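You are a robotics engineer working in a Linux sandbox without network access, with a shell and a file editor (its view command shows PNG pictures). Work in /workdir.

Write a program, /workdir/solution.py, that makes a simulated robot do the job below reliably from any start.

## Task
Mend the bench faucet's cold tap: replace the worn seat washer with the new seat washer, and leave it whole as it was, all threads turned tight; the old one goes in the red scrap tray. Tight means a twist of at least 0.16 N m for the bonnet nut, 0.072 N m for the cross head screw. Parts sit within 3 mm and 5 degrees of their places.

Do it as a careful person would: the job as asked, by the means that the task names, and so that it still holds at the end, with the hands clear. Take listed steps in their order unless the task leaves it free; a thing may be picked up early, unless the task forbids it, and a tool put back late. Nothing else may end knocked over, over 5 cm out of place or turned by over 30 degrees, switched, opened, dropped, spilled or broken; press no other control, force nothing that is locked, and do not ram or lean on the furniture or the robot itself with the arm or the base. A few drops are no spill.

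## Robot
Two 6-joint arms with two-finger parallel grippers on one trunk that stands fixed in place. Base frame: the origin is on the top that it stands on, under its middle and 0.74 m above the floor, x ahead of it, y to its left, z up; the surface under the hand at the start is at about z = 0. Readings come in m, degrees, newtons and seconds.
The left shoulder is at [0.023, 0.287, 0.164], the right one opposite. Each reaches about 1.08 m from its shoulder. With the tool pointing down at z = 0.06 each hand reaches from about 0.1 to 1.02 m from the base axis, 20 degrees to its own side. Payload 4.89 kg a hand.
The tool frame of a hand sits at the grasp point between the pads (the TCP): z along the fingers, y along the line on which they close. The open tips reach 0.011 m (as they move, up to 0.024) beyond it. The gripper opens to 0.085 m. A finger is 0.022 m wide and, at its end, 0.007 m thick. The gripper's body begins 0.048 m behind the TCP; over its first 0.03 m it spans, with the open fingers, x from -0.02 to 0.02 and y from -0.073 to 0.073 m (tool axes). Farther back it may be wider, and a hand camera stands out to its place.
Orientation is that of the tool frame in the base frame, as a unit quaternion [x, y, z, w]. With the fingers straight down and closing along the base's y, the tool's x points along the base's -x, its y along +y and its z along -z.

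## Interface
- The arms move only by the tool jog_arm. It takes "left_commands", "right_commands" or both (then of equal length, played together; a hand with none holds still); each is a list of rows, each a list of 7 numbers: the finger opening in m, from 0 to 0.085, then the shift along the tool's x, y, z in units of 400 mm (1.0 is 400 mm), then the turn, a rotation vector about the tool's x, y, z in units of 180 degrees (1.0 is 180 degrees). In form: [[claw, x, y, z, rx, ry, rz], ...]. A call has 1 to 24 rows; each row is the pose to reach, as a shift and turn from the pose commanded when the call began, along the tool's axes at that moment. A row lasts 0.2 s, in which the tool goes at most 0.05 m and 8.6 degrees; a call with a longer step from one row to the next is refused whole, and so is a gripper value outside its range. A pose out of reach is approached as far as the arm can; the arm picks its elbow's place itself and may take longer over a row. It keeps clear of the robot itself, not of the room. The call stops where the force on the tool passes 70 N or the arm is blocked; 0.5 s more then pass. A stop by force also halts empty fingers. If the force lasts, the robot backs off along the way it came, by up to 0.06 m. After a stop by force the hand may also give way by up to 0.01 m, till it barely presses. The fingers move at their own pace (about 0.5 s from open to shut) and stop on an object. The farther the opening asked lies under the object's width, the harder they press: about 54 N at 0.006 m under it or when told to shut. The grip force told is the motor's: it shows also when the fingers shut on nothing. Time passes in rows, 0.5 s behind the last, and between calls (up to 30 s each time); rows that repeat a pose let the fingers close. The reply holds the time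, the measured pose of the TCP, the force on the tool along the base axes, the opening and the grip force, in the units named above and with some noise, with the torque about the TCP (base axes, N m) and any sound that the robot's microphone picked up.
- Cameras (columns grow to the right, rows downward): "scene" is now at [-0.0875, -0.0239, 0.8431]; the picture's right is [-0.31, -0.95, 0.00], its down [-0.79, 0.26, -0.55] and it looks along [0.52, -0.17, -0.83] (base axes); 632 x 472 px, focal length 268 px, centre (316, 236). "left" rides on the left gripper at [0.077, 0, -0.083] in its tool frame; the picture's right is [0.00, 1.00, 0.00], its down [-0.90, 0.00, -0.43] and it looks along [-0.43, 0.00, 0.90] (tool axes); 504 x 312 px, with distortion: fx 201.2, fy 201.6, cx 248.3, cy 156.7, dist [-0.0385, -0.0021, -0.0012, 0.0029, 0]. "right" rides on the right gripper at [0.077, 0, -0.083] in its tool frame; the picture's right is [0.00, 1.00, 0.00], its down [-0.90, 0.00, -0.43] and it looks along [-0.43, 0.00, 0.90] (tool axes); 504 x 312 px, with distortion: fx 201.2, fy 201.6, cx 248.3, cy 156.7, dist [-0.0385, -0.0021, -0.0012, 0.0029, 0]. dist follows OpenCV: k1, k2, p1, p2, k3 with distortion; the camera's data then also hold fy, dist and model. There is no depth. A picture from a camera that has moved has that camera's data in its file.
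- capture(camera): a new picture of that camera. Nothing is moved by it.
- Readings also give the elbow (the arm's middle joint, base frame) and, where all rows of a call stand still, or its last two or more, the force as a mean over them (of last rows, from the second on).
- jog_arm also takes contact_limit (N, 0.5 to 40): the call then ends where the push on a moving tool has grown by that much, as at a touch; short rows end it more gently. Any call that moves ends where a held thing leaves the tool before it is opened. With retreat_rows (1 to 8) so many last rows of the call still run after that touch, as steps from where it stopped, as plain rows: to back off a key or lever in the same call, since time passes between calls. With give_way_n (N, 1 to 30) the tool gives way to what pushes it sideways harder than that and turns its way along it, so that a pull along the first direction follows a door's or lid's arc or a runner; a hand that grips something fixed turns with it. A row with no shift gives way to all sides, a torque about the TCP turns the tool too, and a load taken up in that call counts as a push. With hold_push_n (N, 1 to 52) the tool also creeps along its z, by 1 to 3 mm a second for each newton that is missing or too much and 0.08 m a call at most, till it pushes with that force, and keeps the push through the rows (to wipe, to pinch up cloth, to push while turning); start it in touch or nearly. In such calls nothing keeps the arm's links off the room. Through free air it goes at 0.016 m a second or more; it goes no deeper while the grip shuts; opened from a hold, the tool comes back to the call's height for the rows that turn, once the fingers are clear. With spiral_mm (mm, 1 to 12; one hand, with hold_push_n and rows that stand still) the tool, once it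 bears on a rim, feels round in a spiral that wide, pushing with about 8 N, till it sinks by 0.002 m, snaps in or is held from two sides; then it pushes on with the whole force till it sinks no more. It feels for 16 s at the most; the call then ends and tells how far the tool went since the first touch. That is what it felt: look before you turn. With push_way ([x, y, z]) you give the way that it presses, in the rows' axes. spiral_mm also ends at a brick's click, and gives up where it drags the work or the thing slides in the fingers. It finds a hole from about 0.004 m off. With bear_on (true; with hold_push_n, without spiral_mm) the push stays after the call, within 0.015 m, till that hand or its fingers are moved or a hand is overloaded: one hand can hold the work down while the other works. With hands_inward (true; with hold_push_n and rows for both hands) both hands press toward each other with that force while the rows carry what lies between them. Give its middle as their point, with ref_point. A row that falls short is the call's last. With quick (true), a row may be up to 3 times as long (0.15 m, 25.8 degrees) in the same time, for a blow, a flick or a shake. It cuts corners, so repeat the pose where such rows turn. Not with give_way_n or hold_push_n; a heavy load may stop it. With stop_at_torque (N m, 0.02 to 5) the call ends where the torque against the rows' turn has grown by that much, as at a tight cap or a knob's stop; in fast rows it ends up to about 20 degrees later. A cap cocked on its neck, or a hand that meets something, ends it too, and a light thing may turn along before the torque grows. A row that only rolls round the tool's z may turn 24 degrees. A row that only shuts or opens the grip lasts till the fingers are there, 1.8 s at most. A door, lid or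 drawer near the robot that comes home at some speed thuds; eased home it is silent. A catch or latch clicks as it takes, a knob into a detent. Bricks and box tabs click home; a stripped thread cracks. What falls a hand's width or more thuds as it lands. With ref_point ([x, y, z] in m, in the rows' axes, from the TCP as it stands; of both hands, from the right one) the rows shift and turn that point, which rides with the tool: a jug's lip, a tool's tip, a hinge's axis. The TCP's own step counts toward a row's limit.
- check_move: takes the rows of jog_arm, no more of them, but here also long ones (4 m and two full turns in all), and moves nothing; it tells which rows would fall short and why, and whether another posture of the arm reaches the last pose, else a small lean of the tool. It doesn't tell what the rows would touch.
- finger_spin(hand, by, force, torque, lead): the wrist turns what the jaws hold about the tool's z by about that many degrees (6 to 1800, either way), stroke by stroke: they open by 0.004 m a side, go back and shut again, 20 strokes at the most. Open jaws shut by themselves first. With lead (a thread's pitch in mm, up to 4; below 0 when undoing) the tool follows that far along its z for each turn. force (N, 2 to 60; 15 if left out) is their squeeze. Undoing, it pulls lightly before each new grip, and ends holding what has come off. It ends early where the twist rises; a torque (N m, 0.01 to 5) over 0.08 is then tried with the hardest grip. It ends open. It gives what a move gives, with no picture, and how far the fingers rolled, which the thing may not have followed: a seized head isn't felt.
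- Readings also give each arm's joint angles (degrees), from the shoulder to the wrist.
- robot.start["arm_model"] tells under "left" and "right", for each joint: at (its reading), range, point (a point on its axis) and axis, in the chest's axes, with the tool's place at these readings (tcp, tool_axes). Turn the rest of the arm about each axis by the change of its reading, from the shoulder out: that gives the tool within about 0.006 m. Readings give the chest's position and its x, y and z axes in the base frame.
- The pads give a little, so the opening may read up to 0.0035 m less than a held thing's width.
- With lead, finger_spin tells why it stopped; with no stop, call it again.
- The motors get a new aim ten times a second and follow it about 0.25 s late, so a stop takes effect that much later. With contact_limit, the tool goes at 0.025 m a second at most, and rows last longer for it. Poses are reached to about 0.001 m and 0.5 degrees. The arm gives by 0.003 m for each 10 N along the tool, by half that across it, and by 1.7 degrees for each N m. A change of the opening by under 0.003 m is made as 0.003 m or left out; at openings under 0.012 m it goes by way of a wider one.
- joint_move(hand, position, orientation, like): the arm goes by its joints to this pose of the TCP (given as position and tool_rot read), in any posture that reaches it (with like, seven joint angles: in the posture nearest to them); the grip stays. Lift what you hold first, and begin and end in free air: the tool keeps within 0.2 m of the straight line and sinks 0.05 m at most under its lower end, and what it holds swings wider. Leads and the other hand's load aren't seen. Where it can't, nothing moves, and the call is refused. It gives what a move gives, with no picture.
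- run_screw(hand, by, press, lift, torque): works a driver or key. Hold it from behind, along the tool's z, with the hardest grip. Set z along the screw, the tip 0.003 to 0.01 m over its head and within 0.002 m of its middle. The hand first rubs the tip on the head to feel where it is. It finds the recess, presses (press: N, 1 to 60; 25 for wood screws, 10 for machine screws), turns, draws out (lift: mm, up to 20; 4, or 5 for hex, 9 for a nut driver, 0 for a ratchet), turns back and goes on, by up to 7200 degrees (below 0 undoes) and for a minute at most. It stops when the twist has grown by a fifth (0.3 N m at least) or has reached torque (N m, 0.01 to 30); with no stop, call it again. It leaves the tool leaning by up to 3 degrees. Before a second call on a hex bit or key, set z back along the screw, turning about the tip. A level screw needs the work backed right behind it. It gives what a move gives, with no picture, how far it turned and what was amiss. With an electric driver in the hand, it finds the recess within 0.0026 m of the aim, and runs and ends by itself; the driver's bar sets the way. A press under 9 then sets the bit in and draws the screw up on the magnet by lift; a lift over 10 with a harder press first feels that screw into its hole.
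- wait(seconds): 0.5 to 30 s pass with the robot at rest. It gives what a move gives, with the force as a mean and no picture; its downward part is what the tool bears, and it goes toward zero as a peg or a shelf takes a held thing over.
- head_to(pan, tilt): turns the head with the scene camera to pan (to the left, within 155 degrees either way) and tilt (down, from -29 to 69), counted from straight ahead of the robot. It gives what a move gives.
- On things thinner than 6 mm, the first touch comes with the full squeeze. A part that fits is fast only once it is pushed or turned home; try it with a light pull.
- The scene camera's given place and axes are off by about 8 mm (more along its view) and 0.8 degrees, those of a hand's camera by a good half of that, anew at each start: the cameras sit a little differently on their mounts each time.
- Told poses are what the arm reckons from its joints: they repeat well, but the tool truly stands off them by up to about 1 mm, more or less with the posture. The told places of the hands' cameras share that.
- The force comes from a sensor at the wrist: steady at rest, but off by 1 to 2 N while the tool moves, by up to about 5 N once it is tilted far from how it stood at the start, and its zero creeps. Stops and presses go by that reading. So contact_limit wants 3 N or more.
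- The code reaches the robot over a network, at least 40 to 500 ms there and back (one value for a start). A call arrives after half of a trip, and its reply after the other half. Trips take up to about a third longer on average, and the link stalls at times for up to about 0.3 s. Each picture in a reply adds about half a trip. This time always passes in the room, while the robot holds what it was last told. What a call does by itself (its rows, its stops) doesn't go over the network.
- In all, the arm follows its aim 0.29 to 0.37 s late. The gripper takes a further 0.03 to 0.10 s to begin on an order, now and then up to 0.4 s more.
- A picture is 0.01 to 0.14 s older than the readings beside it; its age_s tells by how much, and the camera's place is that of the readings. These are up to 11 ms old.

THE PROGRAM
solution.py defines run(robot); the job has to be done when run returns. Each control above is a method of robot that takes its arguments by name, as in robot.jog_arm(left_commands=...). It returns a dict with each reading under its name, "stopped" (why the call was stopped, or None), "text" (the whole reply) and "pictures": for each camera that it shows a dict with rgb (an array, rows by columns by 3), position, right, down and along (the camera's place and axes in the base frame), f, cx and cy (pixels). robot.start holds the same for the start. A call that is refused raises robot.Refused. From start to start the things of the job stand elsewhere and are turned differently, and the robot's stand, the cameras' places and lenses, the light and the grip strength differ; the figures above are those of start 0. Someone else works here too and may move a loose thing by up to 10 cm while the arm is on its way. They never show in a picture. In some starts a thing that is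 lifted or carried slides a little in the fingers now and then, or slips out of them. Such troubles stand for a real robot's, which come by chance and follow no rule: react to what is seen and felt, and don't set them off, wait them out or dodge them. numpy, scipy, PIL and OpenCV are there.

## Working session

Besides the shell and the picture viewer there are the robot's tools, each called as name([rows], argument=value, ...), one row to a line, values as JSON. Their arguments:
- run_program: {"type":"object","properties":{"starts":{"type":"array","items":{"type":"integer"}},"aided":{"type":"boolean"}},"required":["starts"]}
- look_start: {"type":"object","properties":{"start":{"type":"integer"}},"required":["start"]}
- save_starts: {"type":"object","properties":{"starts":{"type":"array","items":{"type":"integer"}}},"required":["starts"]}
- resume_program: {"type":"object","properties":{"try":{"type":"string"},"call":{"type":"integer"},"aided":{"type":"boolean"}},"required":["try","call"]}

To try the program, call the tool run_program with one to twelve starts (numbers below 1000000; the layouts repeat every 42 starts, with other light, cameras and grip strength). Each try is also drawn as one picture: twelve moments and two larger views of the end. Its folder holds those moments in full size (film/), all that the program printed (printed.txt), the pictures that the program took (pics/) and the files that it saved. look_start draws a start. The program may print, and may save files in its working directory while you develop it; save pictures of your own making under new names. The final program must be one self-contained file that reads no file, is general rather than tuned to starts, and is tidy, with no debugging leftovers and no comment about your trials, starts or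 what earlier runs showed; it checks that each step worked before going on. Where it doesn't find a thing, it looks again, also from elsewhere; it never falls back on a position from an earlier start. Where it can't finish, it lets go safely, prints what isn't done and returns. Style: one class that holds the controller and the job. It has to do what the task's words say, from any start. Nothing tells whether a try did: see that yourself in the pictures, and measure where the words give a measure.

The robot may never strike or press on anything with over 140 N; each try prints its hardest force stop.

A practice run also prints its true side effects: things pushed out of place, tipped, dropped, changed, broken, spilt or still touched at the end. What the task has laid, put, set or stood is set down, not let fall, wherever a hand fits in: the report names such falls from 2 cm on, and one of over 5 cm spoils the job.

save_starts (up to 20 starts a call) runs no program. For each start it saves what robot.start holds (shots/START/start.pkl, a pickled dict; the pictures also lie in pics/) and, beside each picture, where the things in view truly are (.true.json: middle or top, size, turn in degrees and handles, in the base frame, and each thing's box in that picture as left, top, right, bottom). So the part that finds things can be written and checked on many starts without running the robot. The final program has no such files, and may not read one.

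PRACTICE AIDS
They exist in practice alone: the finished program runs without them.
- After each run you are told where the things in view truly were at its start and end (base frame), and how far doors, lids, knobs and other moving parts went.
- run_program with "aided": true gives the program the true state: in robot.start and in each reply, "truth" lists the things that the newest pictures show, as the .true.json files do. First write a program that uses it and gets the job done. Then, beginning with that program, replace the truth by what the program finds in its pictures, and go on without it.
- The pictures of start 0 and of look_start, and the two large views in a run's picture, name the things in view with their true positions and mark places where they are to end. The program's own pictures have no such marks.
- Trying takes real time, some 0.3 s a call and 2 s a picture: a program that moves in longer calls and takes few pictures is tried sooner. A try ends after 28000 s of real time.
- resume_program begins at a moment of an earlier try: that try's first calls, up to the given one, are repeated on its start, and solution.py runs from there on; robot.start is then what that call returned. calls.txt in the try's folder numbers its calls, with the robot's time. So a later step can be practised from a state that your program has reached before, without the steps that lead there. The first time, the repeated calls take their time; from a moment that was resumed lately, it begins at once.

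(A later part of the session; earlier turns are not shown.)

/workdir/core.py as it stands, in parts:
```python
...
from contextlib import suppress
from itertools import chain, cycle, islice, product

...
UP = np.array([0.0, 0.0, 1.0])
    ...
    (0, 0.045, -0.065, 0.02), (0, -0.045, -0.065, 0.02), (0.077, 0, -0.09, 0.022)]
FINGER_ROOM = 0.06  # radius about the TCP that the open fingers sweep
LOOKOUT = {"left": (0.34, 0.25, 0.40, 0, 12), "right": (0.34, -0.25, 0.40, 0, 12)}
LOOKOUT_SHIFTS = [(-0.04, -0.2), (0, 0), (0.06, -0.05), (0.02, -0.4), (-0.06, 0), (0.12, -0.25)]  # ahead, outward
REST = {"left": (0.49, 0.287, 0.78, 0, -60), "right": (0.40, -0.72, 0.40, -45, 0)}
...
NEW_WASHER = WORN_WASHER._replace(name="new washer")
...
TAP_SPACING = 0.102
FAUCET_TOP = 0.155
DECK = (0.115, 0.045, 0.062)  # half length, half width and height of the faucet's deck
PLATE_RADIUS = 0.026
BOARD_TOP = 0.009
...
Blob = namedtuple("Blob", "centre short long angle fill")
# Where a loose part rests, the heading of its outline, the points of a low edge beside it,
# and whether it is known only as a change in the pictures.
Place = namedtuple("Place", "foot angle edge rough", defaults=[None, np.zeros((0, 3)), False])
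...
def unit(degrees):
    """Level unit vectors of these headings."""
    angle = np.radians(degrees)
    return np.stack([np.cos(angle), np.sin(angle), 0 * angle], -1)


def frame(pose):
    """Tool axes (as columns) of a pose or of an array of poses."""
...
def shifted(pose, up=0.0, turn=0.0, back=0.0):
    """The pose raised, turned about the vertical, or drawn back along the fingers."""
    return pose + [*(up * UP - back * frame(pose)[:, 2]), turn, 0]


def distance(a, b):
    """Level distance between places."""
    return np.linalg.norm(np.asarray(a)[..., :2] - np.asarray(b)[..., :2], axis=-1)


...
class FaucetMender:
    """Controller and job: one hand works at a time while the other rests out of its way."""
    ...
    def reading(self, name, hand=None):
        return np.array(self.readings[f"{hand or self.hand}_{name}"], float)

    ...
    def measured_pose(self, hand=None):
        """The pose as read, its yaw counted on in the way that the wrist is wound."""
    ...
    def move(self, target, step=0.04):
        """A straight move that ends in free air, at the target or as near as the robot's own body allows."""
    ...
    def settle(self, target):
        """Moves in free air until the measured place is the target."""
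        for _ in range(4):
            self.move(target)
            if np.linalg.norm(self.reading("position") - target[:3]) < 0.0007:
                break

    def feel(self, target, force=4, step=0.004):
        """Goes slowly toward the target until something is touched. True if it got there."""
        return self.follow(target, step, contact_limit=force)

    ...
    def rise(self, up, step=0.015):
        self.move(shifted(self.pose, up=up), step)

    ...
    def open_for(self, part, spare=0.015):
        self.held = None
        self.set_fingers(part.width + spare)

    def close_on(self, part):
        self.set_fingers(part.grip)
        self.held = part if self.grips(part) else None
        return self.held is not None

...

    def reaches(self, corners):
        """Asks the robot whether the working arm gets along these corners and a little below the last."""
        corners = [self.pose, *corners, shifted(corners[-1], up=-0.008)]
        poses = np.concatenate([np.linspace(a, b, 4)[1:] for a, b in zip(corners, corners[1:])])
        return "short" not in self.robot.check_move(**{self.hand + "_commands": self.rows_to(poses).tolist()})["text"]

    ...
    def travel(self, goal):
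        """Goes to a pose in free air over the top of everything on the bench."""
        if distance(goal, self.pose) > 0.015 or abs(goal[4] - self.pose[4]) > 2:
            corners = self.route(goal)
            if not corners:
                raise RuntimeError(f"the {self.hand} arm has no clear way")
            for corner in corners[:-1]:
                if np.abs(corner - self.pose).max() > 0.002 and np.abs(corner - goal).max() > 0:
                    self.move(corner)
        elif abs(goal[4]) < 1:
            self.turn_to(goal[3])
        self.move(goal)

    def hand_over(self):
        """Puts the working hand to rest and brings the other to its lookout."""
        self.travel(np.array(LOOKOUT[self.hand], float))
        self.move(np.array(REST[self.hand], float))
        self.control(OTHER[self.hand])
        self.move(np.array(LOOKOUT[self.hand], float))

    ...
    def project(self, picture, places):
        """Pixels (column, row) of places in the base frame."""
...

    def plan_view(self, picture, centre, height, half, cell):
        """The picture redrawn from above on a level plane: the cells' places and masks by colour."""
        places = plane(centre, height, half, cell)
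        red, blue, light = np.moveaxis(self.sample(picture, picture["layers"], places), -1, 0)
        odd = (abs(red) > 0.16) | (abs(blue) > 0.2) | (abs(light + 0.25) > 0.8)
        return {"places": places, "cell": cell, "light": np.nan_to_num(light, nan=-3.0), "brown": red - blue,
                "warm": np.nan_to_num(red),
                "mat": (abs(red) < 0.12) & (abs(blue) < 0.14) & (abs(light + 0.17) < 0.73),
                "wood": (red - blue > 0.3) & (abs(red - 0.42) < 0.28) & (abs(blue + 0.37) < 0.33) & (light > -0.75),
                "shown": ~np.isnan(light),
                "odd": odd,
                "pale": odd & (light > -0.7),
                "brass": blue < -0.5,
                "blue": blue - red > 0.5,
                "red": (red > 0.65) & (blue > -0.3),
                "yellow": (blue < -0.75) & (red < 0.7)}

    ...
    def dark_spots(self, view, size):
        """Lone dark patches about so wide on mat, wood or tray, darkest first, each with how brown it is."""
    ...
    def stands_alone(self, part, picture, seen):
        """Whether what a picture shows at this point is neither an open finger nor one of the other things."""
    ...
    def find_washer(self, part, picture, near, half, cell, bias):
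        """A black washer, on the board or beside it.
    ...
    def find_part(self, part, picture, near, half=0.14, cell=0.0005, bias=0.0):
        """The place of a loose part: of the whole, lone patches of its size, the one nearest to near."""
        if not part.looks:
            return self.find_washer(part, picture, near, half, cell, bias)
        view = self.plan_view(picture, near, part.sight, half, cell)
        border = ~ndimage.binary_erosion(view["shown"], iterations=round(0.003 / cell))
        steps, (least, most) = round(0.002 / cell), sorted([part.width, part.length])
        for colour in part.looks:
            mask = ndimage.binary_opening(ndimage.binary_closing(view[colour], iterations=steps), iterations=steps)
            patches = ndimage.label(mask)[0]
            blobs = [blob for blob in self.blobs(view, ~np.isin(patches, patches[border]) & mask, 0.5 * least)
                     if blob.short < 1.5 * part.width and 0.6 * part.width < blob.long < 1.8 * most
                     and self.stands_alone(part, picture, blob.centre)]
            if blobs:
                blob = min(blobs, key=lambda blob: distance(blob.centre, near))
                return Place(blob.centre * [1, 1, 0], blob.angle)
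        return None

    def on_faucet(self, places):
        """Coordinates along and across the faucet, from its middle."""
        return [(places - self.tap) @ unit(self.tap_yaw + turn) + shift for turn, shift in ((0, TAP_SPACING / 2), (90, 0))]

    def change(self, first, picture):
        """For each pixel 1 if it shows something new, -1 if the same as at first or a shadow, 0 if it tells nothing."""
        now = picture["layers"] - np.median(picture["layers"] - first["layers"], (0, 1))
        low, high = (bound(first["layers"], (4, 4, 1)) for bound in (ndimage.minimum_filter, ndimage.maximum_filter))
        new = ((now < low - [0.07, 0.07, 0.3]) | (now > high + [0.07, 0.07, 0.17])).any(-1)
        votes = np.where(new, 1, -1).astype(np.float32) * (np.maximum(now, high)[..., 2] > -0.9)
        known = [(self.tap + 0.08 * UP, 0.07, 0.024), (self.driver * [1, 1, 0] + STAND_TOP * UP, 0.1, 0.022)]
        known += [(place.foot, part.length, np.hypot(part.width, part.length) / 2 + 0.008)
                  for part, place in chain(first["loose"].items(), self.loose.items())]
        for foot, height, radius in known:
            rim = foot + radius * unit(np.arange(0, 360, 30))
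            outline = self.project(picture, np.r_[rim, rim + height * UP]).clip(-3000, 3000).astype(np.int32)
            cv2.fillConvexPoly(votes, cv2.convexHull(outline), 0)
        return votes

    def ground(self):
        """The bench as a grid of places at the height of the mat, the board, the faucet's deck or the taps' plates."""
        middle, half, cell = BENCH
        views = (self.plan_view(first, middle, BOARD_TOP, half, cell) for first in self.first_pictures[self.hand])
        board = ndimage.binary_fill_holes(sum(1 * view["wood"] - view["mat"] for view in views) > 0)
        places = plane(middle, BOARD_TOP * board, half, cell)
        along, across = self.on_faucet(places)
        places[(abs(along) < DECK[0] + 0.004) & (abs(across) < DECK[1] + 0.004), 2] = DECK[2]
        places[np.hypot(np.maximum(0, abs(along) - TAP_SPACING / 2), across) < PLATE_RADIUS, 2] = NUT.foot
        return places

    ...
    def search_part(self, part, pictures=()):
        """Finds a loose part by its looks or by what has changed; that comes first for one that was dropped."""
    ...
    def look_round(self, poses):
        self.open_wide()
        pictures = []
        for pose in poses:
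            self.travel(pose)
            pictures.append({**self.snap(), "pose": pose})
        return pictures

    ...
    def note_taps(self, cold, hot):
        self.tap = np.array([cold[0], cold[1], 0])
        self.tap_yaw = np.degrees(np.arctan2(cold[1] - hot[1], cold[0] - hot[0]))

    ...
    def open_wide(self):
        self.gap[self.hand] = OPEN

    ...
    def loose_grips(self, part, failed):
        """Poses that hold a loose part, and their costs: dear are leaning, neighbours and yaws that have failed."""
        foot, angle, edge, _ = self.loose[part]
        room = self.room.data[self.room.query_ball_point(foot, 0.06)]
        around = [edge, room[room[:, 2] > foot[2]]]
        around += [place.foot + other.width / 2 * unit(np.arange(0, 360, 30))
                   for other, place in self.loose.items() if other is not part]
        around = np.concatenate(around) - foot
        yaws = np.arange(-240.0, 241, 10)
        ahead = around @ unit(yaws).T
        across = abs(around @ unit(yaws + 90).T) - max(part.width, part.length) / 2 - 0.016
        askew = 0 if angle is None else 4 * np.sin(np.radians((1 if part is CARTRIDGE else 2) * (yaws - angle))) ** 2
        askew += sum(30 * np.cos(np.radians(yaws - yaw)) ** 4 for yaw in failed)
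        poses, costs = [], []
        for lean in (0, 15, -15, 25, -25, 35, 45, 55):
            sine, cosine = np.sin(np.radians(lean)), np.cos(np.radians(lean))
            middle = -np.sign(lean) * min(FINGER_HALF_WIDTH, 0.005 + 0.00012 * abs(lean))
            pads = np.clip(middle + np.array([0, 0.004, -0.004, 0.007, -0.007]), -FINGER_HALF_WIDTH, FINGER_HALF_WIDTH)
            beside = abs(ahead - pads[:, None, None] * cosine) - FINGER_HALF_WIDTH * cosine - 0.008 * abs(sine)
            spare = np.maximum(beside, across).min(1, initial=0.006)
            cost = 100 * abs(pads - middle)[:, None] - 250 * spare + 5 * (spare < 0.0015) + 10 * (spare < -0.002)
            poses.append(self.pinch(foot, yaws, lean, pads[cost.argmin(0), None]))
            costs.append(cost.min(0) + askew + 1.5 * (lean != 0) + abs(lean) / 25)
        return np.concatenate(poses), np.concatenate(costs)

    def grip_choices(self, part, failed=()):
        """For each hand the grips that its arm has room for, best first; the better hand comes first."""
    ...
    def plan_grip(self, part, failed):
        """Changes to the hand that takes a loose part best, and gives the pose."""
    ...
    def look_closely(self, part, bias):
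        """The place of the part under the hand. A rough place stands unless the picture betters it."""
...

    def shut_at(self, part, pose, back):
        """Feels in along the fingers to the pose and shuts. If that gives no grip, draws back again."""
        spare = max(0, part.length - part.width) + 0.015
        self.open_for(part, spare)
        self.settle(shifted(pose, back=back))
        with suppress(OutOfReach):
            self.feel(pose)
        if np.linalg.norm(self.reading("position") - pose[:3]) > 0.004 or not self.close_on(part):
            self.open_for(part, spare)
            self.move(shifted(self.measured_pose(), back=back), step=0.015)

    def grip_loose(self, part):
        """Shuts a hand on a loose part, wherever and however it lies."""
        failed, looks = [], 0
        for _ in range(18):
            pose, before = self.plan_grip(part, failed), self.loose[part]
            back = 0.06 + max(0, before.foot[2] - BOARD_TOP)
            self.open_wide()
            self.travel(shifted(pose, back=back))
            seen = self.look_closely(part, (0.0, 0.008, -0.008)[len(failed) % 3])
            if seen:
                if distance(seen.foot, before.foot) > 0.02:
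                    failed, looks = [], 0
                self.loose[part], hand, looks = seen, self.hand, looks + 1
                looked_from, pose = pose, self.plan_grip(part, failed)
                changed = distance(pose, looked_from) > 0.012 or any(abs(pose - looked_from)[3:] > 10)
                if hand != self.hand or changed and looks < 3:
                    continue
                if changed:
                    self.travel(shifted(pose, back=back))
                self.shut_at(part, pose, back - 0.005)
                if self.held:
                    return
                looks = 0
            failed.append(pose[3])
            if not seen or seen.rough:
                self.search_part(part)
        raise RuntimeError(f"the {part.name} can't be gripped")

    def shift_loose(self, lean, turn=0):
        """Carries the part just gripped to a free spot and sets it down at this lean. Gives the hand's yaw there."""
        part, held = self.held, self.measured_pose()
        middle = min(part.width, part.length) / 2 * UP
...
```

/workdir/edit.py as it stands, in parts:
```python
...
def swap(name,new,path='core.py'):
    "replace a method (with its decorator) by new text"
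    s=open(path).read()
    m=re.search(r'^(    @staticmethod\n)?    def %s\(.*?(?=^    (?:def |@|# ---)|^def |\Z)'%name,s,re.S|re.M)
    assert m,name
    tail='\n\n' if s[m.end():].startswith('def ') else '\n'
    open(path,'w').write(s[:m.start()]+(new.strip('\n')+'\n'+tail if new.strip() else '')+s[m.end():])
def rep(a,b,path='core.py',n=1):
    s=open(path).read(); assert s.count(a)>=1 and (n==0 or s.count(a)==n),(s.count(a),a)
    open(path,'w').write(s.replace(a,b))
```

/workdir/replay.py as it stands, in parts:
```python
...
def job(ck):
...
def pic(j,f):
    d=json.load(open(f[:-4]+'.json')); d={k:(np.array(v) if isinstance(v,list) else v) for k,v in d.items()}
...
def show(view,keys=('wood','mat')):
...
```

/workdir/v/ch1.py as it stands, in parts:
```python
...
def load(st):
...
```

```bash
cd /workdir && ls runs/059_start6/pics | tr '\n' ' '; python -c "
from PIL import Image
import glob
fs=sorted(glob.glob('runs/059_start6/pics/*left.png'))[-9:]
ims=[Image.open(f).resize((672,416)) for f in fs]
W=Image.new('RGB',(672*3,416*3))
for i,im in enumerate(ims): W.paste(im,(672*(i%3),416*(i//3)))
W.save('v/s6.png'); print(fs)"
```

```text
000_left.json 000_left.png 000_right.json 000_right.png 000_scene.json 000_scene.png 004_right.json 004_right.png 009_left.json 009_left.png 013_left.json 013_left.png 017_left.json 017_left.png 021_left.json 021_left.png 024_left.json 024_left.png 027_left.json 027_left.png 030_left.json 030_left.png 034_left.json 034_left.png 038_left.json 038_left.png 044_left.json 044_left.png 072_left.json 072_left.png 085_left.json 085_left.png 093_left.json 093_left.png 100_left.json 100_left.png 106_left.json 106_left.png 115_left.json 115_left.png 126_left.json 126_left.png 132_left.json 132_left.png 136_left.json 136_left.png 141_left.json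 141_left.png 147_left.json 147_left.png 154_left.json 154_left.png ['runs/059_start6/pics/100_left.png', 'runs/059_start6/pics/106_left.png', 'runs/059_start6/pics/115_left.png', 'runs/059_start6/pics/126_left.png', 'runs/059_start6/pics/132_left.png', 'runs/059_start6/pics/136_left.png', 'runs/059_start6/pics/141_left.png', 'runs/059_start6/pics/147_left.png', 'runs/059_start6/pics/154_left.png']
```

View /workdir/v/s6.png

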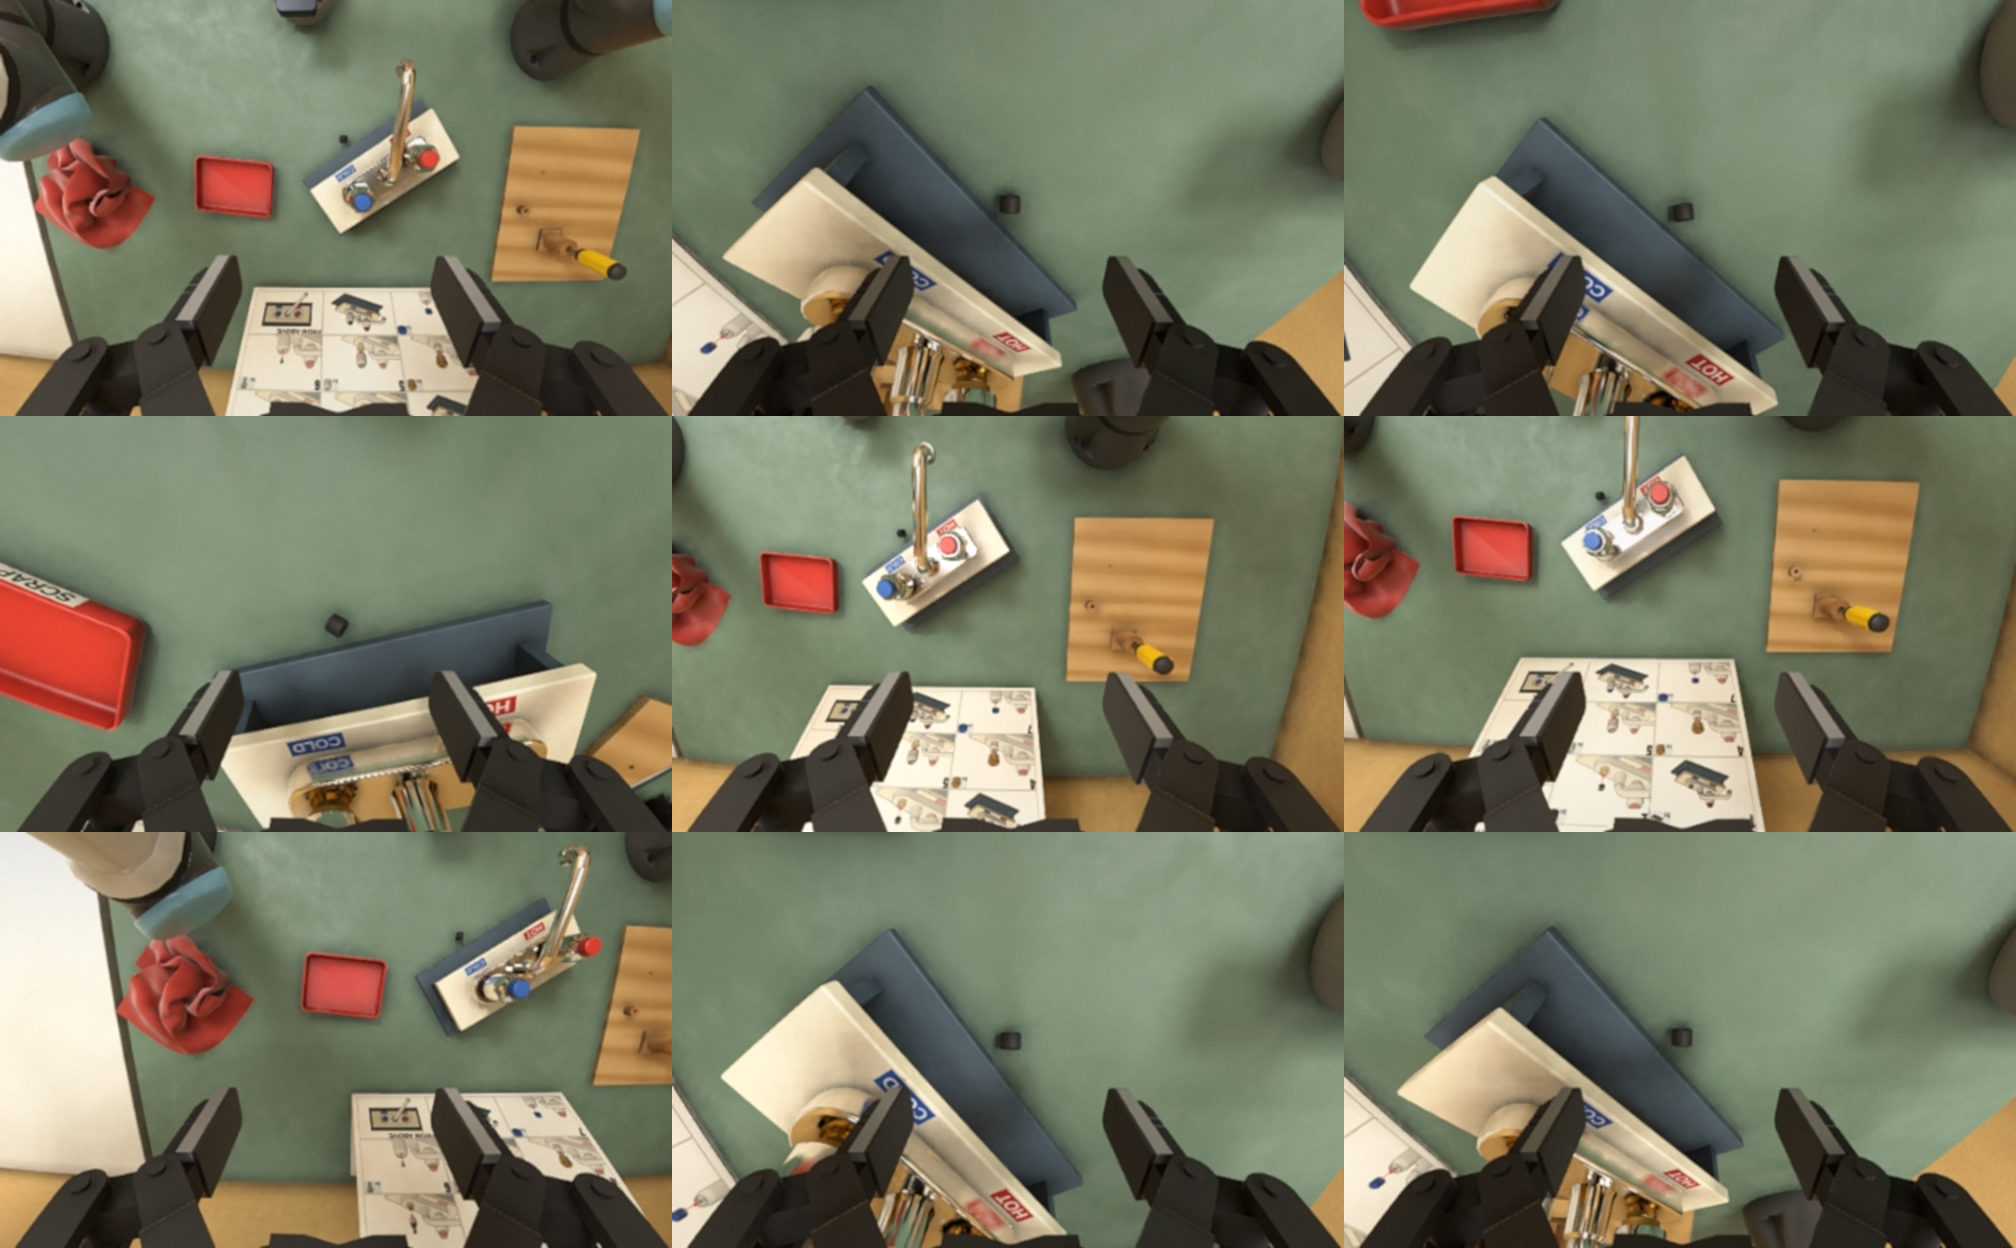

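```bash
cd /workdir && cp core.py old/core_059.py && cat > v/base.py <<'E'
import json, numpy as np, cv2, sys
sys.path.insert(0,'.')
import core
from core import *
J=FaucetMender.__new__(FaucetMender)
out=[]
for n in ('106','115','085','100'):
    p=json.load(open(f'runs/059_start6/pics/{n}_left.json')); p={k:(np.array(v) if isinstance(v,list) else v) for k,v in p.items()}; p['error']=np.zeros(6)
    im=cv2.resize(cv2.imread(f'runs/059_start6/pics/{n}_left.png'),None,fx=2,fy=2,interpolation=cv2.INTER_CUBIC)
    mid=np.array([0.319,0.089,0])-0.051*unit(-56)
    for (a,b,h),c in (((0.125,0.065,0.014),(0,0,255)),((0.125,0.065,0.0),(0,255,255)),((0.115,0.045,0.062),(255,0,0))):
        cs=[mid+sa*a*unit(-56)+sb*b*unit(34)+h*UP for sa,sb in ((1,1),(1,-1),(-1,-1),(-1,1),(1,1))]
        pts=np.concatenate([np.linspace(x,y,20) for x,y in zip(cs,cs[1:])])
        for q in J.project(p,pts): 
            if abs(q).max()<2000: cv2.circle(im,tuple(int(v) for v in (2*q+0.5)),1,c,-1)
    out.append(im)
cv2.imwrite('v/base.png',np.vstack([np.hstack(out[:2]),np.hstack(out[2:])]))
import glob
d=[]
for s in range(42):
    t={}
    for f in glob.glob(f'shots/{s}/pics/*.true.json'):
        for o in json.load(open(f))['things']: t[o['name']]=o
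    if 'new seat washer' in t and 'short cross screwdriver' in t: d.append(round(float(distance(t['new seat washer']['centre'],t['short cross screwdriver']['centre'])),3))
print(sorted(d))
E
python v/base.py
```

```text
[0.139, 0.158, 0.175, 0.184, 0.188, 0.19, 0.195, 0.196, 0.201, 0.204]
```

View /workdir/v/base.png

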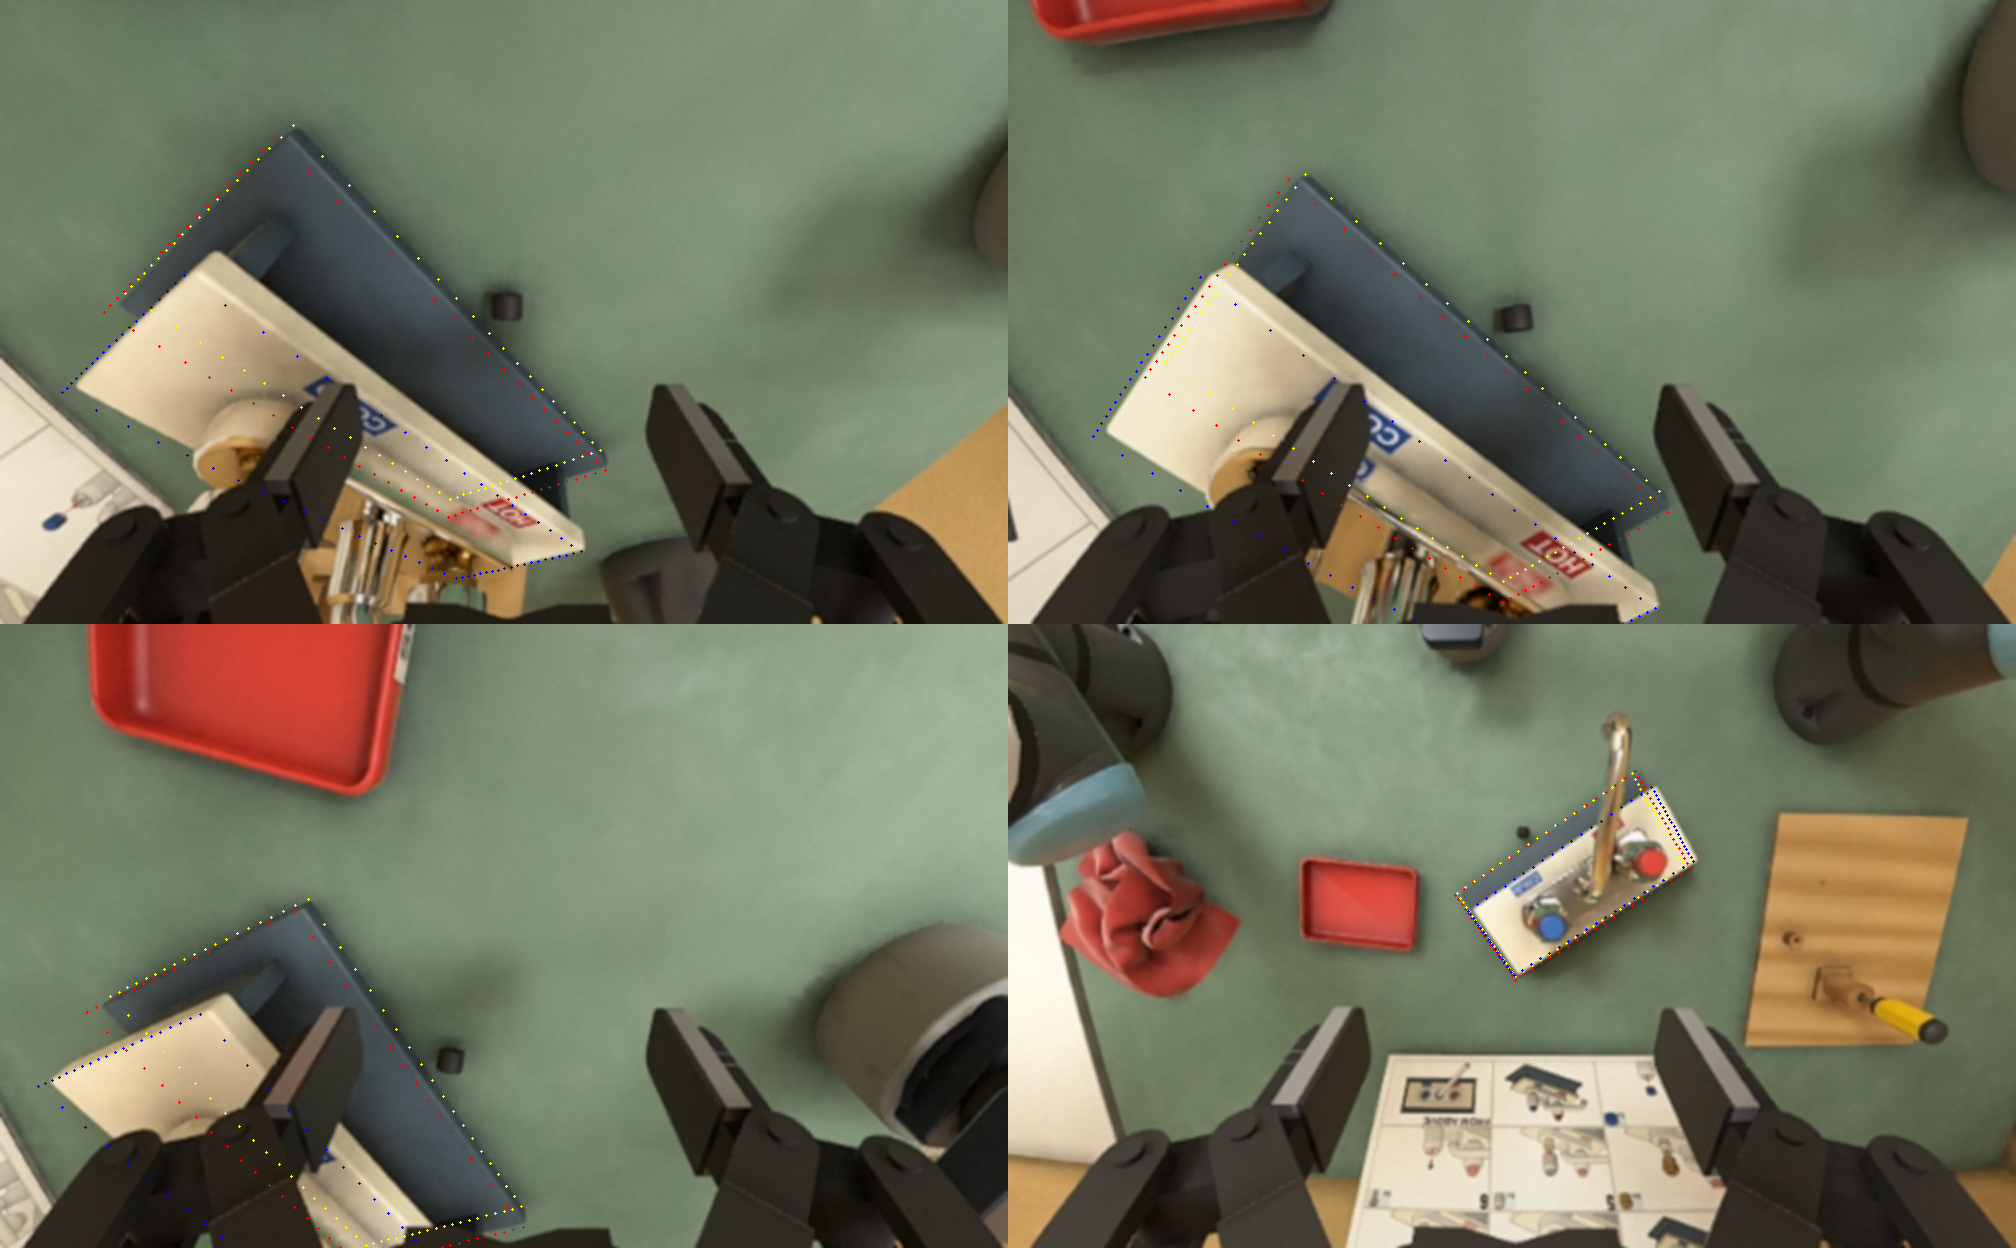

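```bash
cd /workdir && cat replay.py | head -60; cat edit.py; cat hook_slip.py
```

```text
import pickle,json,glob,re,numpy as np,cv2
import core
from core import *
np.set_printoptions(suppress=True,precision=4,linewidth=160)
class Still:
    Refused=ValueError
    def __init__(s): s.start=pickle.load(open('shots/0/start.pkl','rb'))
    def capture(s,camera): return {'pictures':{camera:s.next}}
def job(ck):
    j=FaucetMender(Still()); saved=pickle.load(open(ck,'rb')); saved.pop('n'); j.true=saved.pop('true')
    parts={p.name:p for p in vars(core).values() if isinstance(p,Part)}
    saved['loose']={n:Place(v[0]) for n,v in saved.get('loose',{}).items()}
    for k in ("parked","fitted_yaw","loose"): saved[k]={parts[n]:v for n,v in saved[k].items()}
    for ps in saved.get('first_pictures',{}).values():
        for p in ps: p['layers']=p['layers'].astype(np.float32); p['loose']={parts[n]:Place(v) for n,v in p.get('loose',{}).items() if isinstance(n,str)}
    saved['dropped']=[parts[n] for n in saved.get('dropped',[])]
    saved['tray']=Blob(*saved['tray'][:5])
    saved['held']=parts.get(saved['held']); saved.pop('todo'); j.__dict__.update(saved); return j
def pic(j,f):
    d=json.load(open(f[:-4]+'.json')); d={k:(np.array(v) if isinstance(v,list) else v) for k,v in d.items()}
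    d['rgb']=cv2.imread(f)[...,::-1].copy(); j.hand=re.search('(left|right)',f.split('/')[-1]).group(1); j.robot.next=d
    return j.snap()
def show(view,keys=('wood','mat')):
    l=np.clip(np.exp(view['light'])*110,0,255).astype(np.uint8); im=np.dstack([l,l,l])
    for k,c in zip(keys,(2,1,0)): im[view[k],c]=255
    return im
import re
def swap(name,new,path='core.py'):
    "replace a method (with its decorator) by new text"
    s=open(path).read()
    m=re.search(r'^(    @staticmethod\n)?    def %s\(.*?(?=^    (?:def |@|# ---)|^def |\Z)'%name,s,re.S|re.M)
    assert m,name
    tail='\n\n' if s[m.end():].startswith('def ') else '\n'
    open(path,'w').write(s[:m.start()]+(new.strip('\n')+'\n'+tail if new.strip() else '')+s[m.end():])
def rep(a,b,path='core.py',n=1):
    s=open(path).read(); assert s.count(a)>=1 and (n==0 or s.count(a)==n),(s.count(a),a)
    open(path,'w').write(s.replace(a,b))
rng = np.random.default_rng(SEED + int(1e4 * abs(robot.start["left_position"][0] + robot.start["right_position"][1])))
pool = [CAP, NUT, CARTRIDGE, CAP, NUT, CARTRIDGE, NEW_WASHER, WORN_WASHER, HANDLE]
targets = {pool[k] for k in rng.choice(len(pool), 2, replace=False)}
plain_jog = job.jog
def slip_jog(rows, **o):
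    rows = np.array(rows, float); part = job.held
    if part in targets and np.abs(rows[-1, 1:3]).max() * 0.4 > 0.05 and rng.random() < (0.6 if part is not WORN_WASHER else 1):
        targets.remove(part)
        k = int(rng.integers(len(rows) - 1)); rows = rows[:k + 2]; rows[k:, 0] = job.reading("finger_gap") + 0.005
        job.readings = spy.jog_arm(**{job.hand + "_commands": rows.tolist()}, **o); job.resync()
        job.held = None; job.gap[job.hand] = rows[-1, 0]
        spy.say("   practice drop", spy.n, part.name, job.pose[:3].round(3), "from tap %.3f" % distance(job.pose, job.tap))
        raise Dropped(part)
    return plain_jog(rows, **o)
job.jog = slip_jog
```

```bash
cd /workdir && cat > v/s6.py <<'E'
import sys; sys.path.insert(0,'.')
from replay import *
j=job('runs/059_start6/x_ck7.pkl')
j.note_taps((0.319,0.089),(0.319-0.102*np.cos(np.radians(-56)),0.089-0.102*np.sin(np.radians(-56))))
print(j.on_faucet(np.array([0.234,0.066,0])))
for n in ('085','106','126','132','136','141'):
    p=pic(j,f'runs/059_start6/pics/{n}_left.png')
    v=j.plan_view(p,(0.234,0.066),0.01,0.14,0.0005)
    print(n,[(b.centre,round(b.short,4),round(b.long,4),round(float(br),2),j.stands_alone(NEW_WASHER,p,b.centre)) for b,br in j.dark_spots(v,0.014)])
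E
python v/s6.py
```

```text
[np.float64(0.022536467373752474), np.float64(-0.08332963044700571)]
085 [(array([0.2334, 0.0622, 0.01  ]), 0.013, 0.0175, 0.07, True)]
106 [(array([0.235 , 0.0631, 0.01  ]), 0.012, 0.017, 0.06, True)]
126 []
132 [(array([0.2346, 0.0749, 0.01  ]), 0.0125, 0.0145, -0.0, np.False_)]
136 [(array([0.235, 0.074, 0.01 ]), 0.014, 0.016, -0.0, np.False_)]
141 [(array([0.235 , 0.0716, 0.01  ]), 0.0125, 0.0145, -0.02, True)]
```

```bash
cd /workdir && sed -i "s/('085','106','126','132','136','141')/('093','126')/" v/s6.py && cat >> v/s6.py <<'E'
    cv2.imwrite(f'v/pv{n}.png',np.hstack([cv2.resize(p['rgb'][...,::-1],None,fx=560/312,fy=560/312),show(v)]))
E
python v/s6.py
```

```text
[np.float64(0.022536467373752474), np.float64(-0.08332963044700571)]
093 []
126 []
```

View /workdir/v/pv093.png

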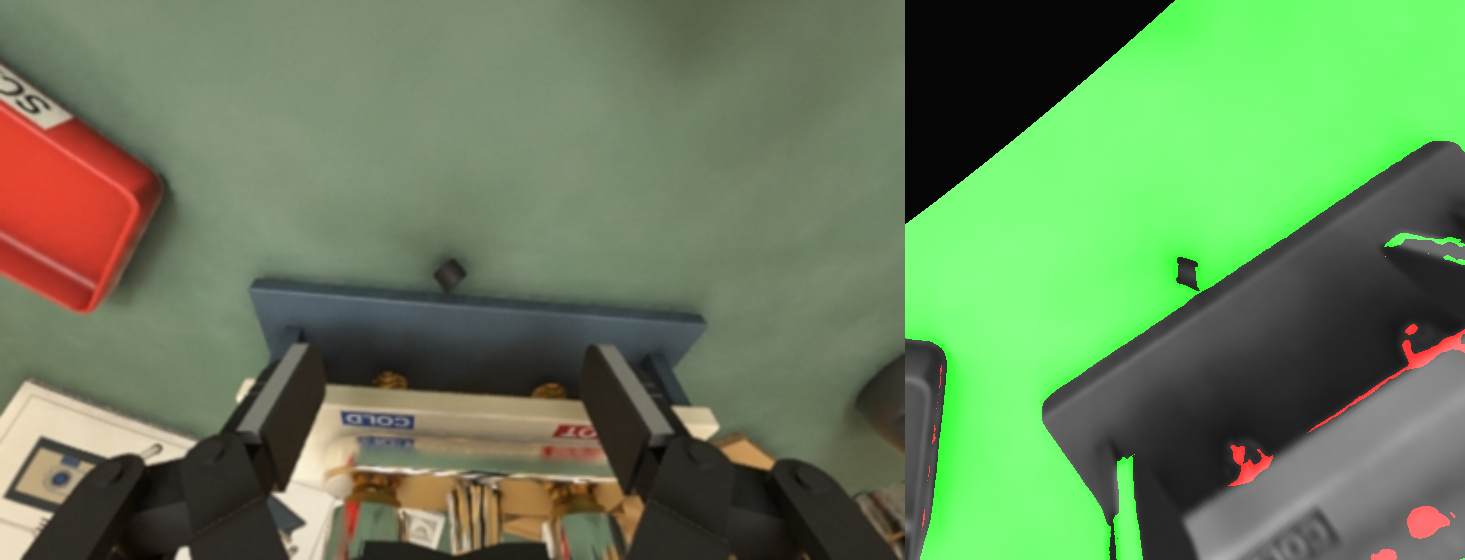

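```bash
cd /workdir && cat > v/e1.py <<'E'
import sys; sys.path.insert(0,'.')
from edit import *
rep("from itertools import chain, cycle, islice, product","from itertools import chain, cycle, islice, product, takewhile")
rep('''FINGER_ROOM = 0.06  # radius about the TCP that the open fingers sweep
''','''FINGER_ROOM = 0.06  # radius about the TCP that the open fingers sweep
OPEN_FINGERS = [(0, side * y, z) for side in (1, -1) for y, z in ((0.06, -0.06), (0.055, -0.03), (0.046, 0))]
''')
rep('''DECK = (0.115, 0.045, 0.062)  # half length, half width and height of the faucet's deck
''','''PLINTH = (0.125, 0.065, 0.013)  # half length, half width and height of the faucet's base
DECK = (0.115, 0.045, 0.062)  # the same of its deck
''')
rep('''    def reaches(self, corners):''','''    def clears_open_fingers(self, poses):
        poses = np.atleast_2d(poses)
        return self.room.query(poses[:, None, :3] + OPEN_FINGERS @ frame(poses).swapaxes(1, 2))[0].min() > 0.033

    def reaches(self, corners):''')
rep('''        if distance(goal, self.pose) > 0.015 or abs(goal[4] - self.pose[4]) > 2:
''','''        sweep = np.linspace(self.pose, np.r_[self.pose[:3], goal[3:]], 13)
        cramped = abs(goal[3] - self.pose[3]) > 10 and not self.clears_open_fingers(sweep)
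        if cramped or distance(goal, self.pose) > 0.015 or abs(goal[4] - self.pose[4]) > 2:
''')
rep('''    def hand_over(self):''','''    def look_from(self, pose):
        """Goes as far down toward a pose as the wide open fingers stay off the room."""
        column = [shifted(pose, up=up) for up in np.linspace(0.12, 0, 7)]
        self.open_wide()
        self.travel([column[0], *takewhile(self.clears_open_fingers, column)][-1])

    def hand_over(self):''')
rep('''    def plan_view(self, picture, centre, height, half, cell):''','''    def blot_out(self, picture, image, base, height):
        """Sets an image of the picture to zero where it shows an upright body over these places."""
        outline = self.project(picture, np.r_[base, base + height * UP]).clip(-3000, 3000).astype(np.int32)
        return cv2.fillConvexPoly(image, cv2.convexHull(outline), 0)

    def plan_view(self, picture, centre, height, half, cell):''')
rep('''            rim = foot + radius * unit(np.arange(0, 360, 30))
            outline = self.project(picture, np.r_[rim, rim + height * UP]).clip(-3000, 3000).astype(np.int32)
            cv2.fillConvexPoly(votes, cv2.convexHull(outline), 0)
''','''            self.blot_out(picture, votes, foot + radius * unit(np.arange(0, 360, 30)), height)
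''')
rep('''        if not part.looks:
            return self.find_washer(''','''        picture = {**picture, "layers": self.blot_out(picture, picture["layers"].copy(), self.plinth(0.002), PLINTH[2])}
        if not part.looks:
            return self.find_washer(''')
rep('''    def change(self, first, picture):''','''    def plinth(self, spare=0.0):
        """Places on the bench all over the faucet's base, and so far beyond it."""
        along, across = np.meshgrid(*(np.linspace(-half - spare, half + spare, int(half / 0.003)) for half in PLINTH[:2]))
        return (self.tap + (along.reshape(-1, 1) - TAP_SPACING / 2) * unit(self.tap_yaw)
                + across.reshape(-1, 1) * unit(self.tap_yaw + 90))

    def change(self, first, picture):''')
rep('''        """The bench as a grid of places at the height of the mat, the board, the faucet's deck or the taps' plates."""''',
    '''        """The bench as a grid of places at the height of the mat, the board or the faucet's steps."""''')
rep('''        places[(abs(along) < DECK[0] + 0.004) & (abs(across) < DECK[1] + 0.004), 2] = DECK[2]
''','''        for length, width, height in (PLINTH, DECK):
            places[(abs(along) < length + 0.002) & (abs(across) < width + 0.002), 2] = height
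''')
rep('''        around = [edge, room[room[:, 2] > foot[2]]]
''','''        plinth = self.plinth()
        around = [edge, room[room[:, 2] > foot[2]], plinth[(distance(plinth, foot) < 0.06) & (foot[2] < PLINTH[2])]]
''')
swap('shut_at','''
    def shut_at(self, part, pose, back):
        """Feels its way down, then along the fingers to the pose, and shuts. If that gives no grip, goes back again."""
        spare, level = max(0, part.length - part.width) + 0.015, self.pose[2]
        self.open_for(part, spare)
        with suppress(OutOfReach):
            if self.feel(shifted(pose, back=back), force=6):
                self.settle(shifted(pose, back=back))
                self.feel(pose)
        if np.linalg.norm(self.reading("position") - pose[:3]) > 0.004 or not self.close_on(part):
            self.open_for(part, spare)
            self.move(shifted(self.measured_pose(), back=back), step=0.015)
            self.rise(max(0, level - self.pose[2]))
''')
swap('grip_loose','''
    def grip_loose(self, part):
        """Shuts a hand on a loose part, wherever and however it lies."""
        failed, looks = [], 0
        for _ in range(18):
            pose, before = self.plan_grip(part, failed), self.loose[part]
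            back = 0.06 + max(0, before.foot[2] - BOARD_TOP)
            self.look_from(shifted(pose, back=back))
            seen = self.look_closely(part, (0.0, 0.008, -0.008)[len(failed) % 3])
            if not seen:
                self.search_part(part)
                if distance(self.loose[part].foot, before.foot) < 0.015:
                    self.loose[part] = self.loose[part]._replace(rough=True)
                continue
            if distance(seen.foot, before.foot) > 0.02:
                failed, looks = [], 0
            self.loose[part], hand, looks = seen, self.hand, looks + 1
            looked_from, pose = pose, self.plan_grip(part, failed)
            changed = distance(pose, looked_from) > 0.012 or any(abs(pose - looked_from)[3:] > 10)
            if hand != self.hand or changed and looks < 3:
                continue
            if changed:
                self.look_from(shifted(pose, back=back))
            self.shut_at(part, pose, back - 0.005)
            if self.held:
                return
            failed, looks = failed + [pose[3]], 0
            if seen.rough:
                self.search_part(part)
        raise RuntimeError(f"the {part.name} can't be gripped")
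''')
rep('''            self.open_wide()
            self.travel(shifted(pose, up=0.06))
            seen = self.find_part(''','''            self.look_from(shifted(pose, up=0.06))
            seen = self.find_part(''')
rep('''# Where a loose part rests, the heading of its outline, the points of a low edge beside it,
# and whether it is known only as a change in the pictures.''','''# Where a loose part rests, the heading of its outline, the points of a low edge beside it,
# and whether it is known only roughly: from afar, or as a change in the pictures.''')
E
python v/e1.py && cat > v/s6.py <<'E'
import sys; sys.path.insert(0,'.')
from replay import *
j=job('runs/059_start6/x_ck7.pkl')
j.note_taps((0.319,0.089),(0.319-0.102*np.cos(np.radians(-56)),0.089-0.102*np.sin(np.radians(-56))))
for n in ('085','093','100','106','115','126','132','136','141','147','154'):
    p=pic(j,f'runs/059_start6/pics/{n}_left.png')
    r=j.find_part(NEW_WASHER,p,(0.234,0.066))
    print(n,r and r.foot)
j.loose={NEW_WASHER:Place(np.array([0.2355,0.068,0]))}; j.hand='left'; j.pose=np.array([0.22,-0.01,0.086,100,0])
for f in ([],[30],[30,80]):
  for h,ps in j.grip_choices(NEW_WASHER,f):
    p=ps[0]; print(f,h,p,[bool(j.clears_open_fingers(shifted(p,back=0.06,up=u))) for u in np.linspace(0.12,0,7)])
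E
python v/s6.py; grep -n "059_start6\|== call" runs/059_start6/x_log.txt | head; sed -n 50,62p runs/059_start6/x_log.txt | cut -c1-170
```

```text
085 [0.2334 0.0659 0.    ]
093 [0.2322 0.0686 0.    ]
100 [0.2344 0.073  0.    ]
106 [0.2347 0.0678 0.    ]
115 [0.2342 0.067  0.    ]
126 [0.2332 0.0701 0.    ]
132 None
136 None
141 [0.2339 0.0732 0.    ]
147 [0.2341 0.0663 0.    ]
154 [0.2345 0.0678 0.    ]
[] left [ 0.2324  0.0654  0.026  40.      0.    ] [True, True, True, True, False, False, False]
[] right [ 0.2324  0.0654  0.026  40.      0.    ] [True, True, True, True, False, False, False]
[30] left [ 0.2343  0.0611  0.026  80.      0.    ] [True, True, True, True, True, True, False]
[30] right [ 0.2343  0.0611  0.026  80.      0.    ] [True, True, True, True, True, True, False]
[30, 80] left [ 0.2289  0.0656  0.026  20.      0.    ] [True, True, True, False, False, False, False]
[30, 80] right [ 0.2289  0.0656  0.026  20.      0.    ] [True, True, True, False, False, False, False]
9:== call 7 t 12 done: survey the bench worker left tap-true [-3.2  2.8]
 54   87.2 l   230.9   -17.3  209.6  -29.9  15.1 F  -0.1   0.4  -0.5 Tz -0.01 g 85.3  0N move<travel<grip_loose<take_loose<lay_ready  
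 55   89.7 l   220.2   -10.5  209.2   20.0  -0.1 F   0.3  -0.2   0.1 Tz  0.00 g 85.3  0N move<travel<grip_loose<take_loose<lay_ready  
 56   91.6 l   220.1    -9.6   85.6   20.0  -0.0 F   0.1   0.4   0.7 Tz  0.00 g 85.3  0N move<travel<grip_loose<take_loose<lay_ready  
 57 capture snap<look_closely<grip_loose<take_loose<lay_ready
   ~find_part new washer [ 0.2201 -0.0095  0.    ] angle 0 n=0 err 1.5 true [0.22, -0.011, 0.006] tilt 0 yaw 5.0
 59   94.5 l   220.1    -9.6   85.8   20.0  -0.0 F   0.0  -0.1   1.5 Tz  0.00 g 28.8  0N set_fingers<open_for<shut_at<grip_loose<take_loose<lay_ready  
 60   95.8 l   220.1    -9.7   80.5   20.0  -0.0 F  -0.3  -0.1   0.4 Tz  0.00 g 28.8  0N move<settle<shut_at<grip_loose<take_loose<lay_ready  
 61   99.8 l   220.0    -9.5   26.3   20.0  -0.0 F  -0.3   0.6   0.5 Tz  0.01 g 28.8  0N feel<shut_at<grip_loose<take_loose<lay_ready  
   ~moved 61 new seat washer [0.22, -0.011, 0.006] -> [0.234, 0.066, 0.008] yaw 5.0 -34.0 tilt 58
 62  101.7 l   220.0    -9.5   26.3   20.0  -0.0 F  -0.4   0.4   0.5 Tz  0.01 g  8.0  0N set_fingers<close_on<shut_at<grip_loose<take_loose<lay_ready  
 63  103.7 l   220.0    -9.5   26.3   20.0  -0.0 F  -0.5   0.5   0.7 Tz  0.01 g 28.8  0N set_fingers<open_for<shut_at<grip_loose<take_loose<lay_ready  
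 64  105.6 l   220.1    -9.6   81.6   20.0  -0.0 F  -0.2   0.2  -0.5 Tz  0.00 g 28.8  0N move<shut_at<grip_loose<take_loose<lay_ready  
 66  108.1 l   220.1    -9.5   81.2  100.0  -0.1 F   0.5   0.3   0.0 Tz -0.01 g 85.3  0N roll<turn_to<travel<grip_loose<take_loose<lay_ready  
```

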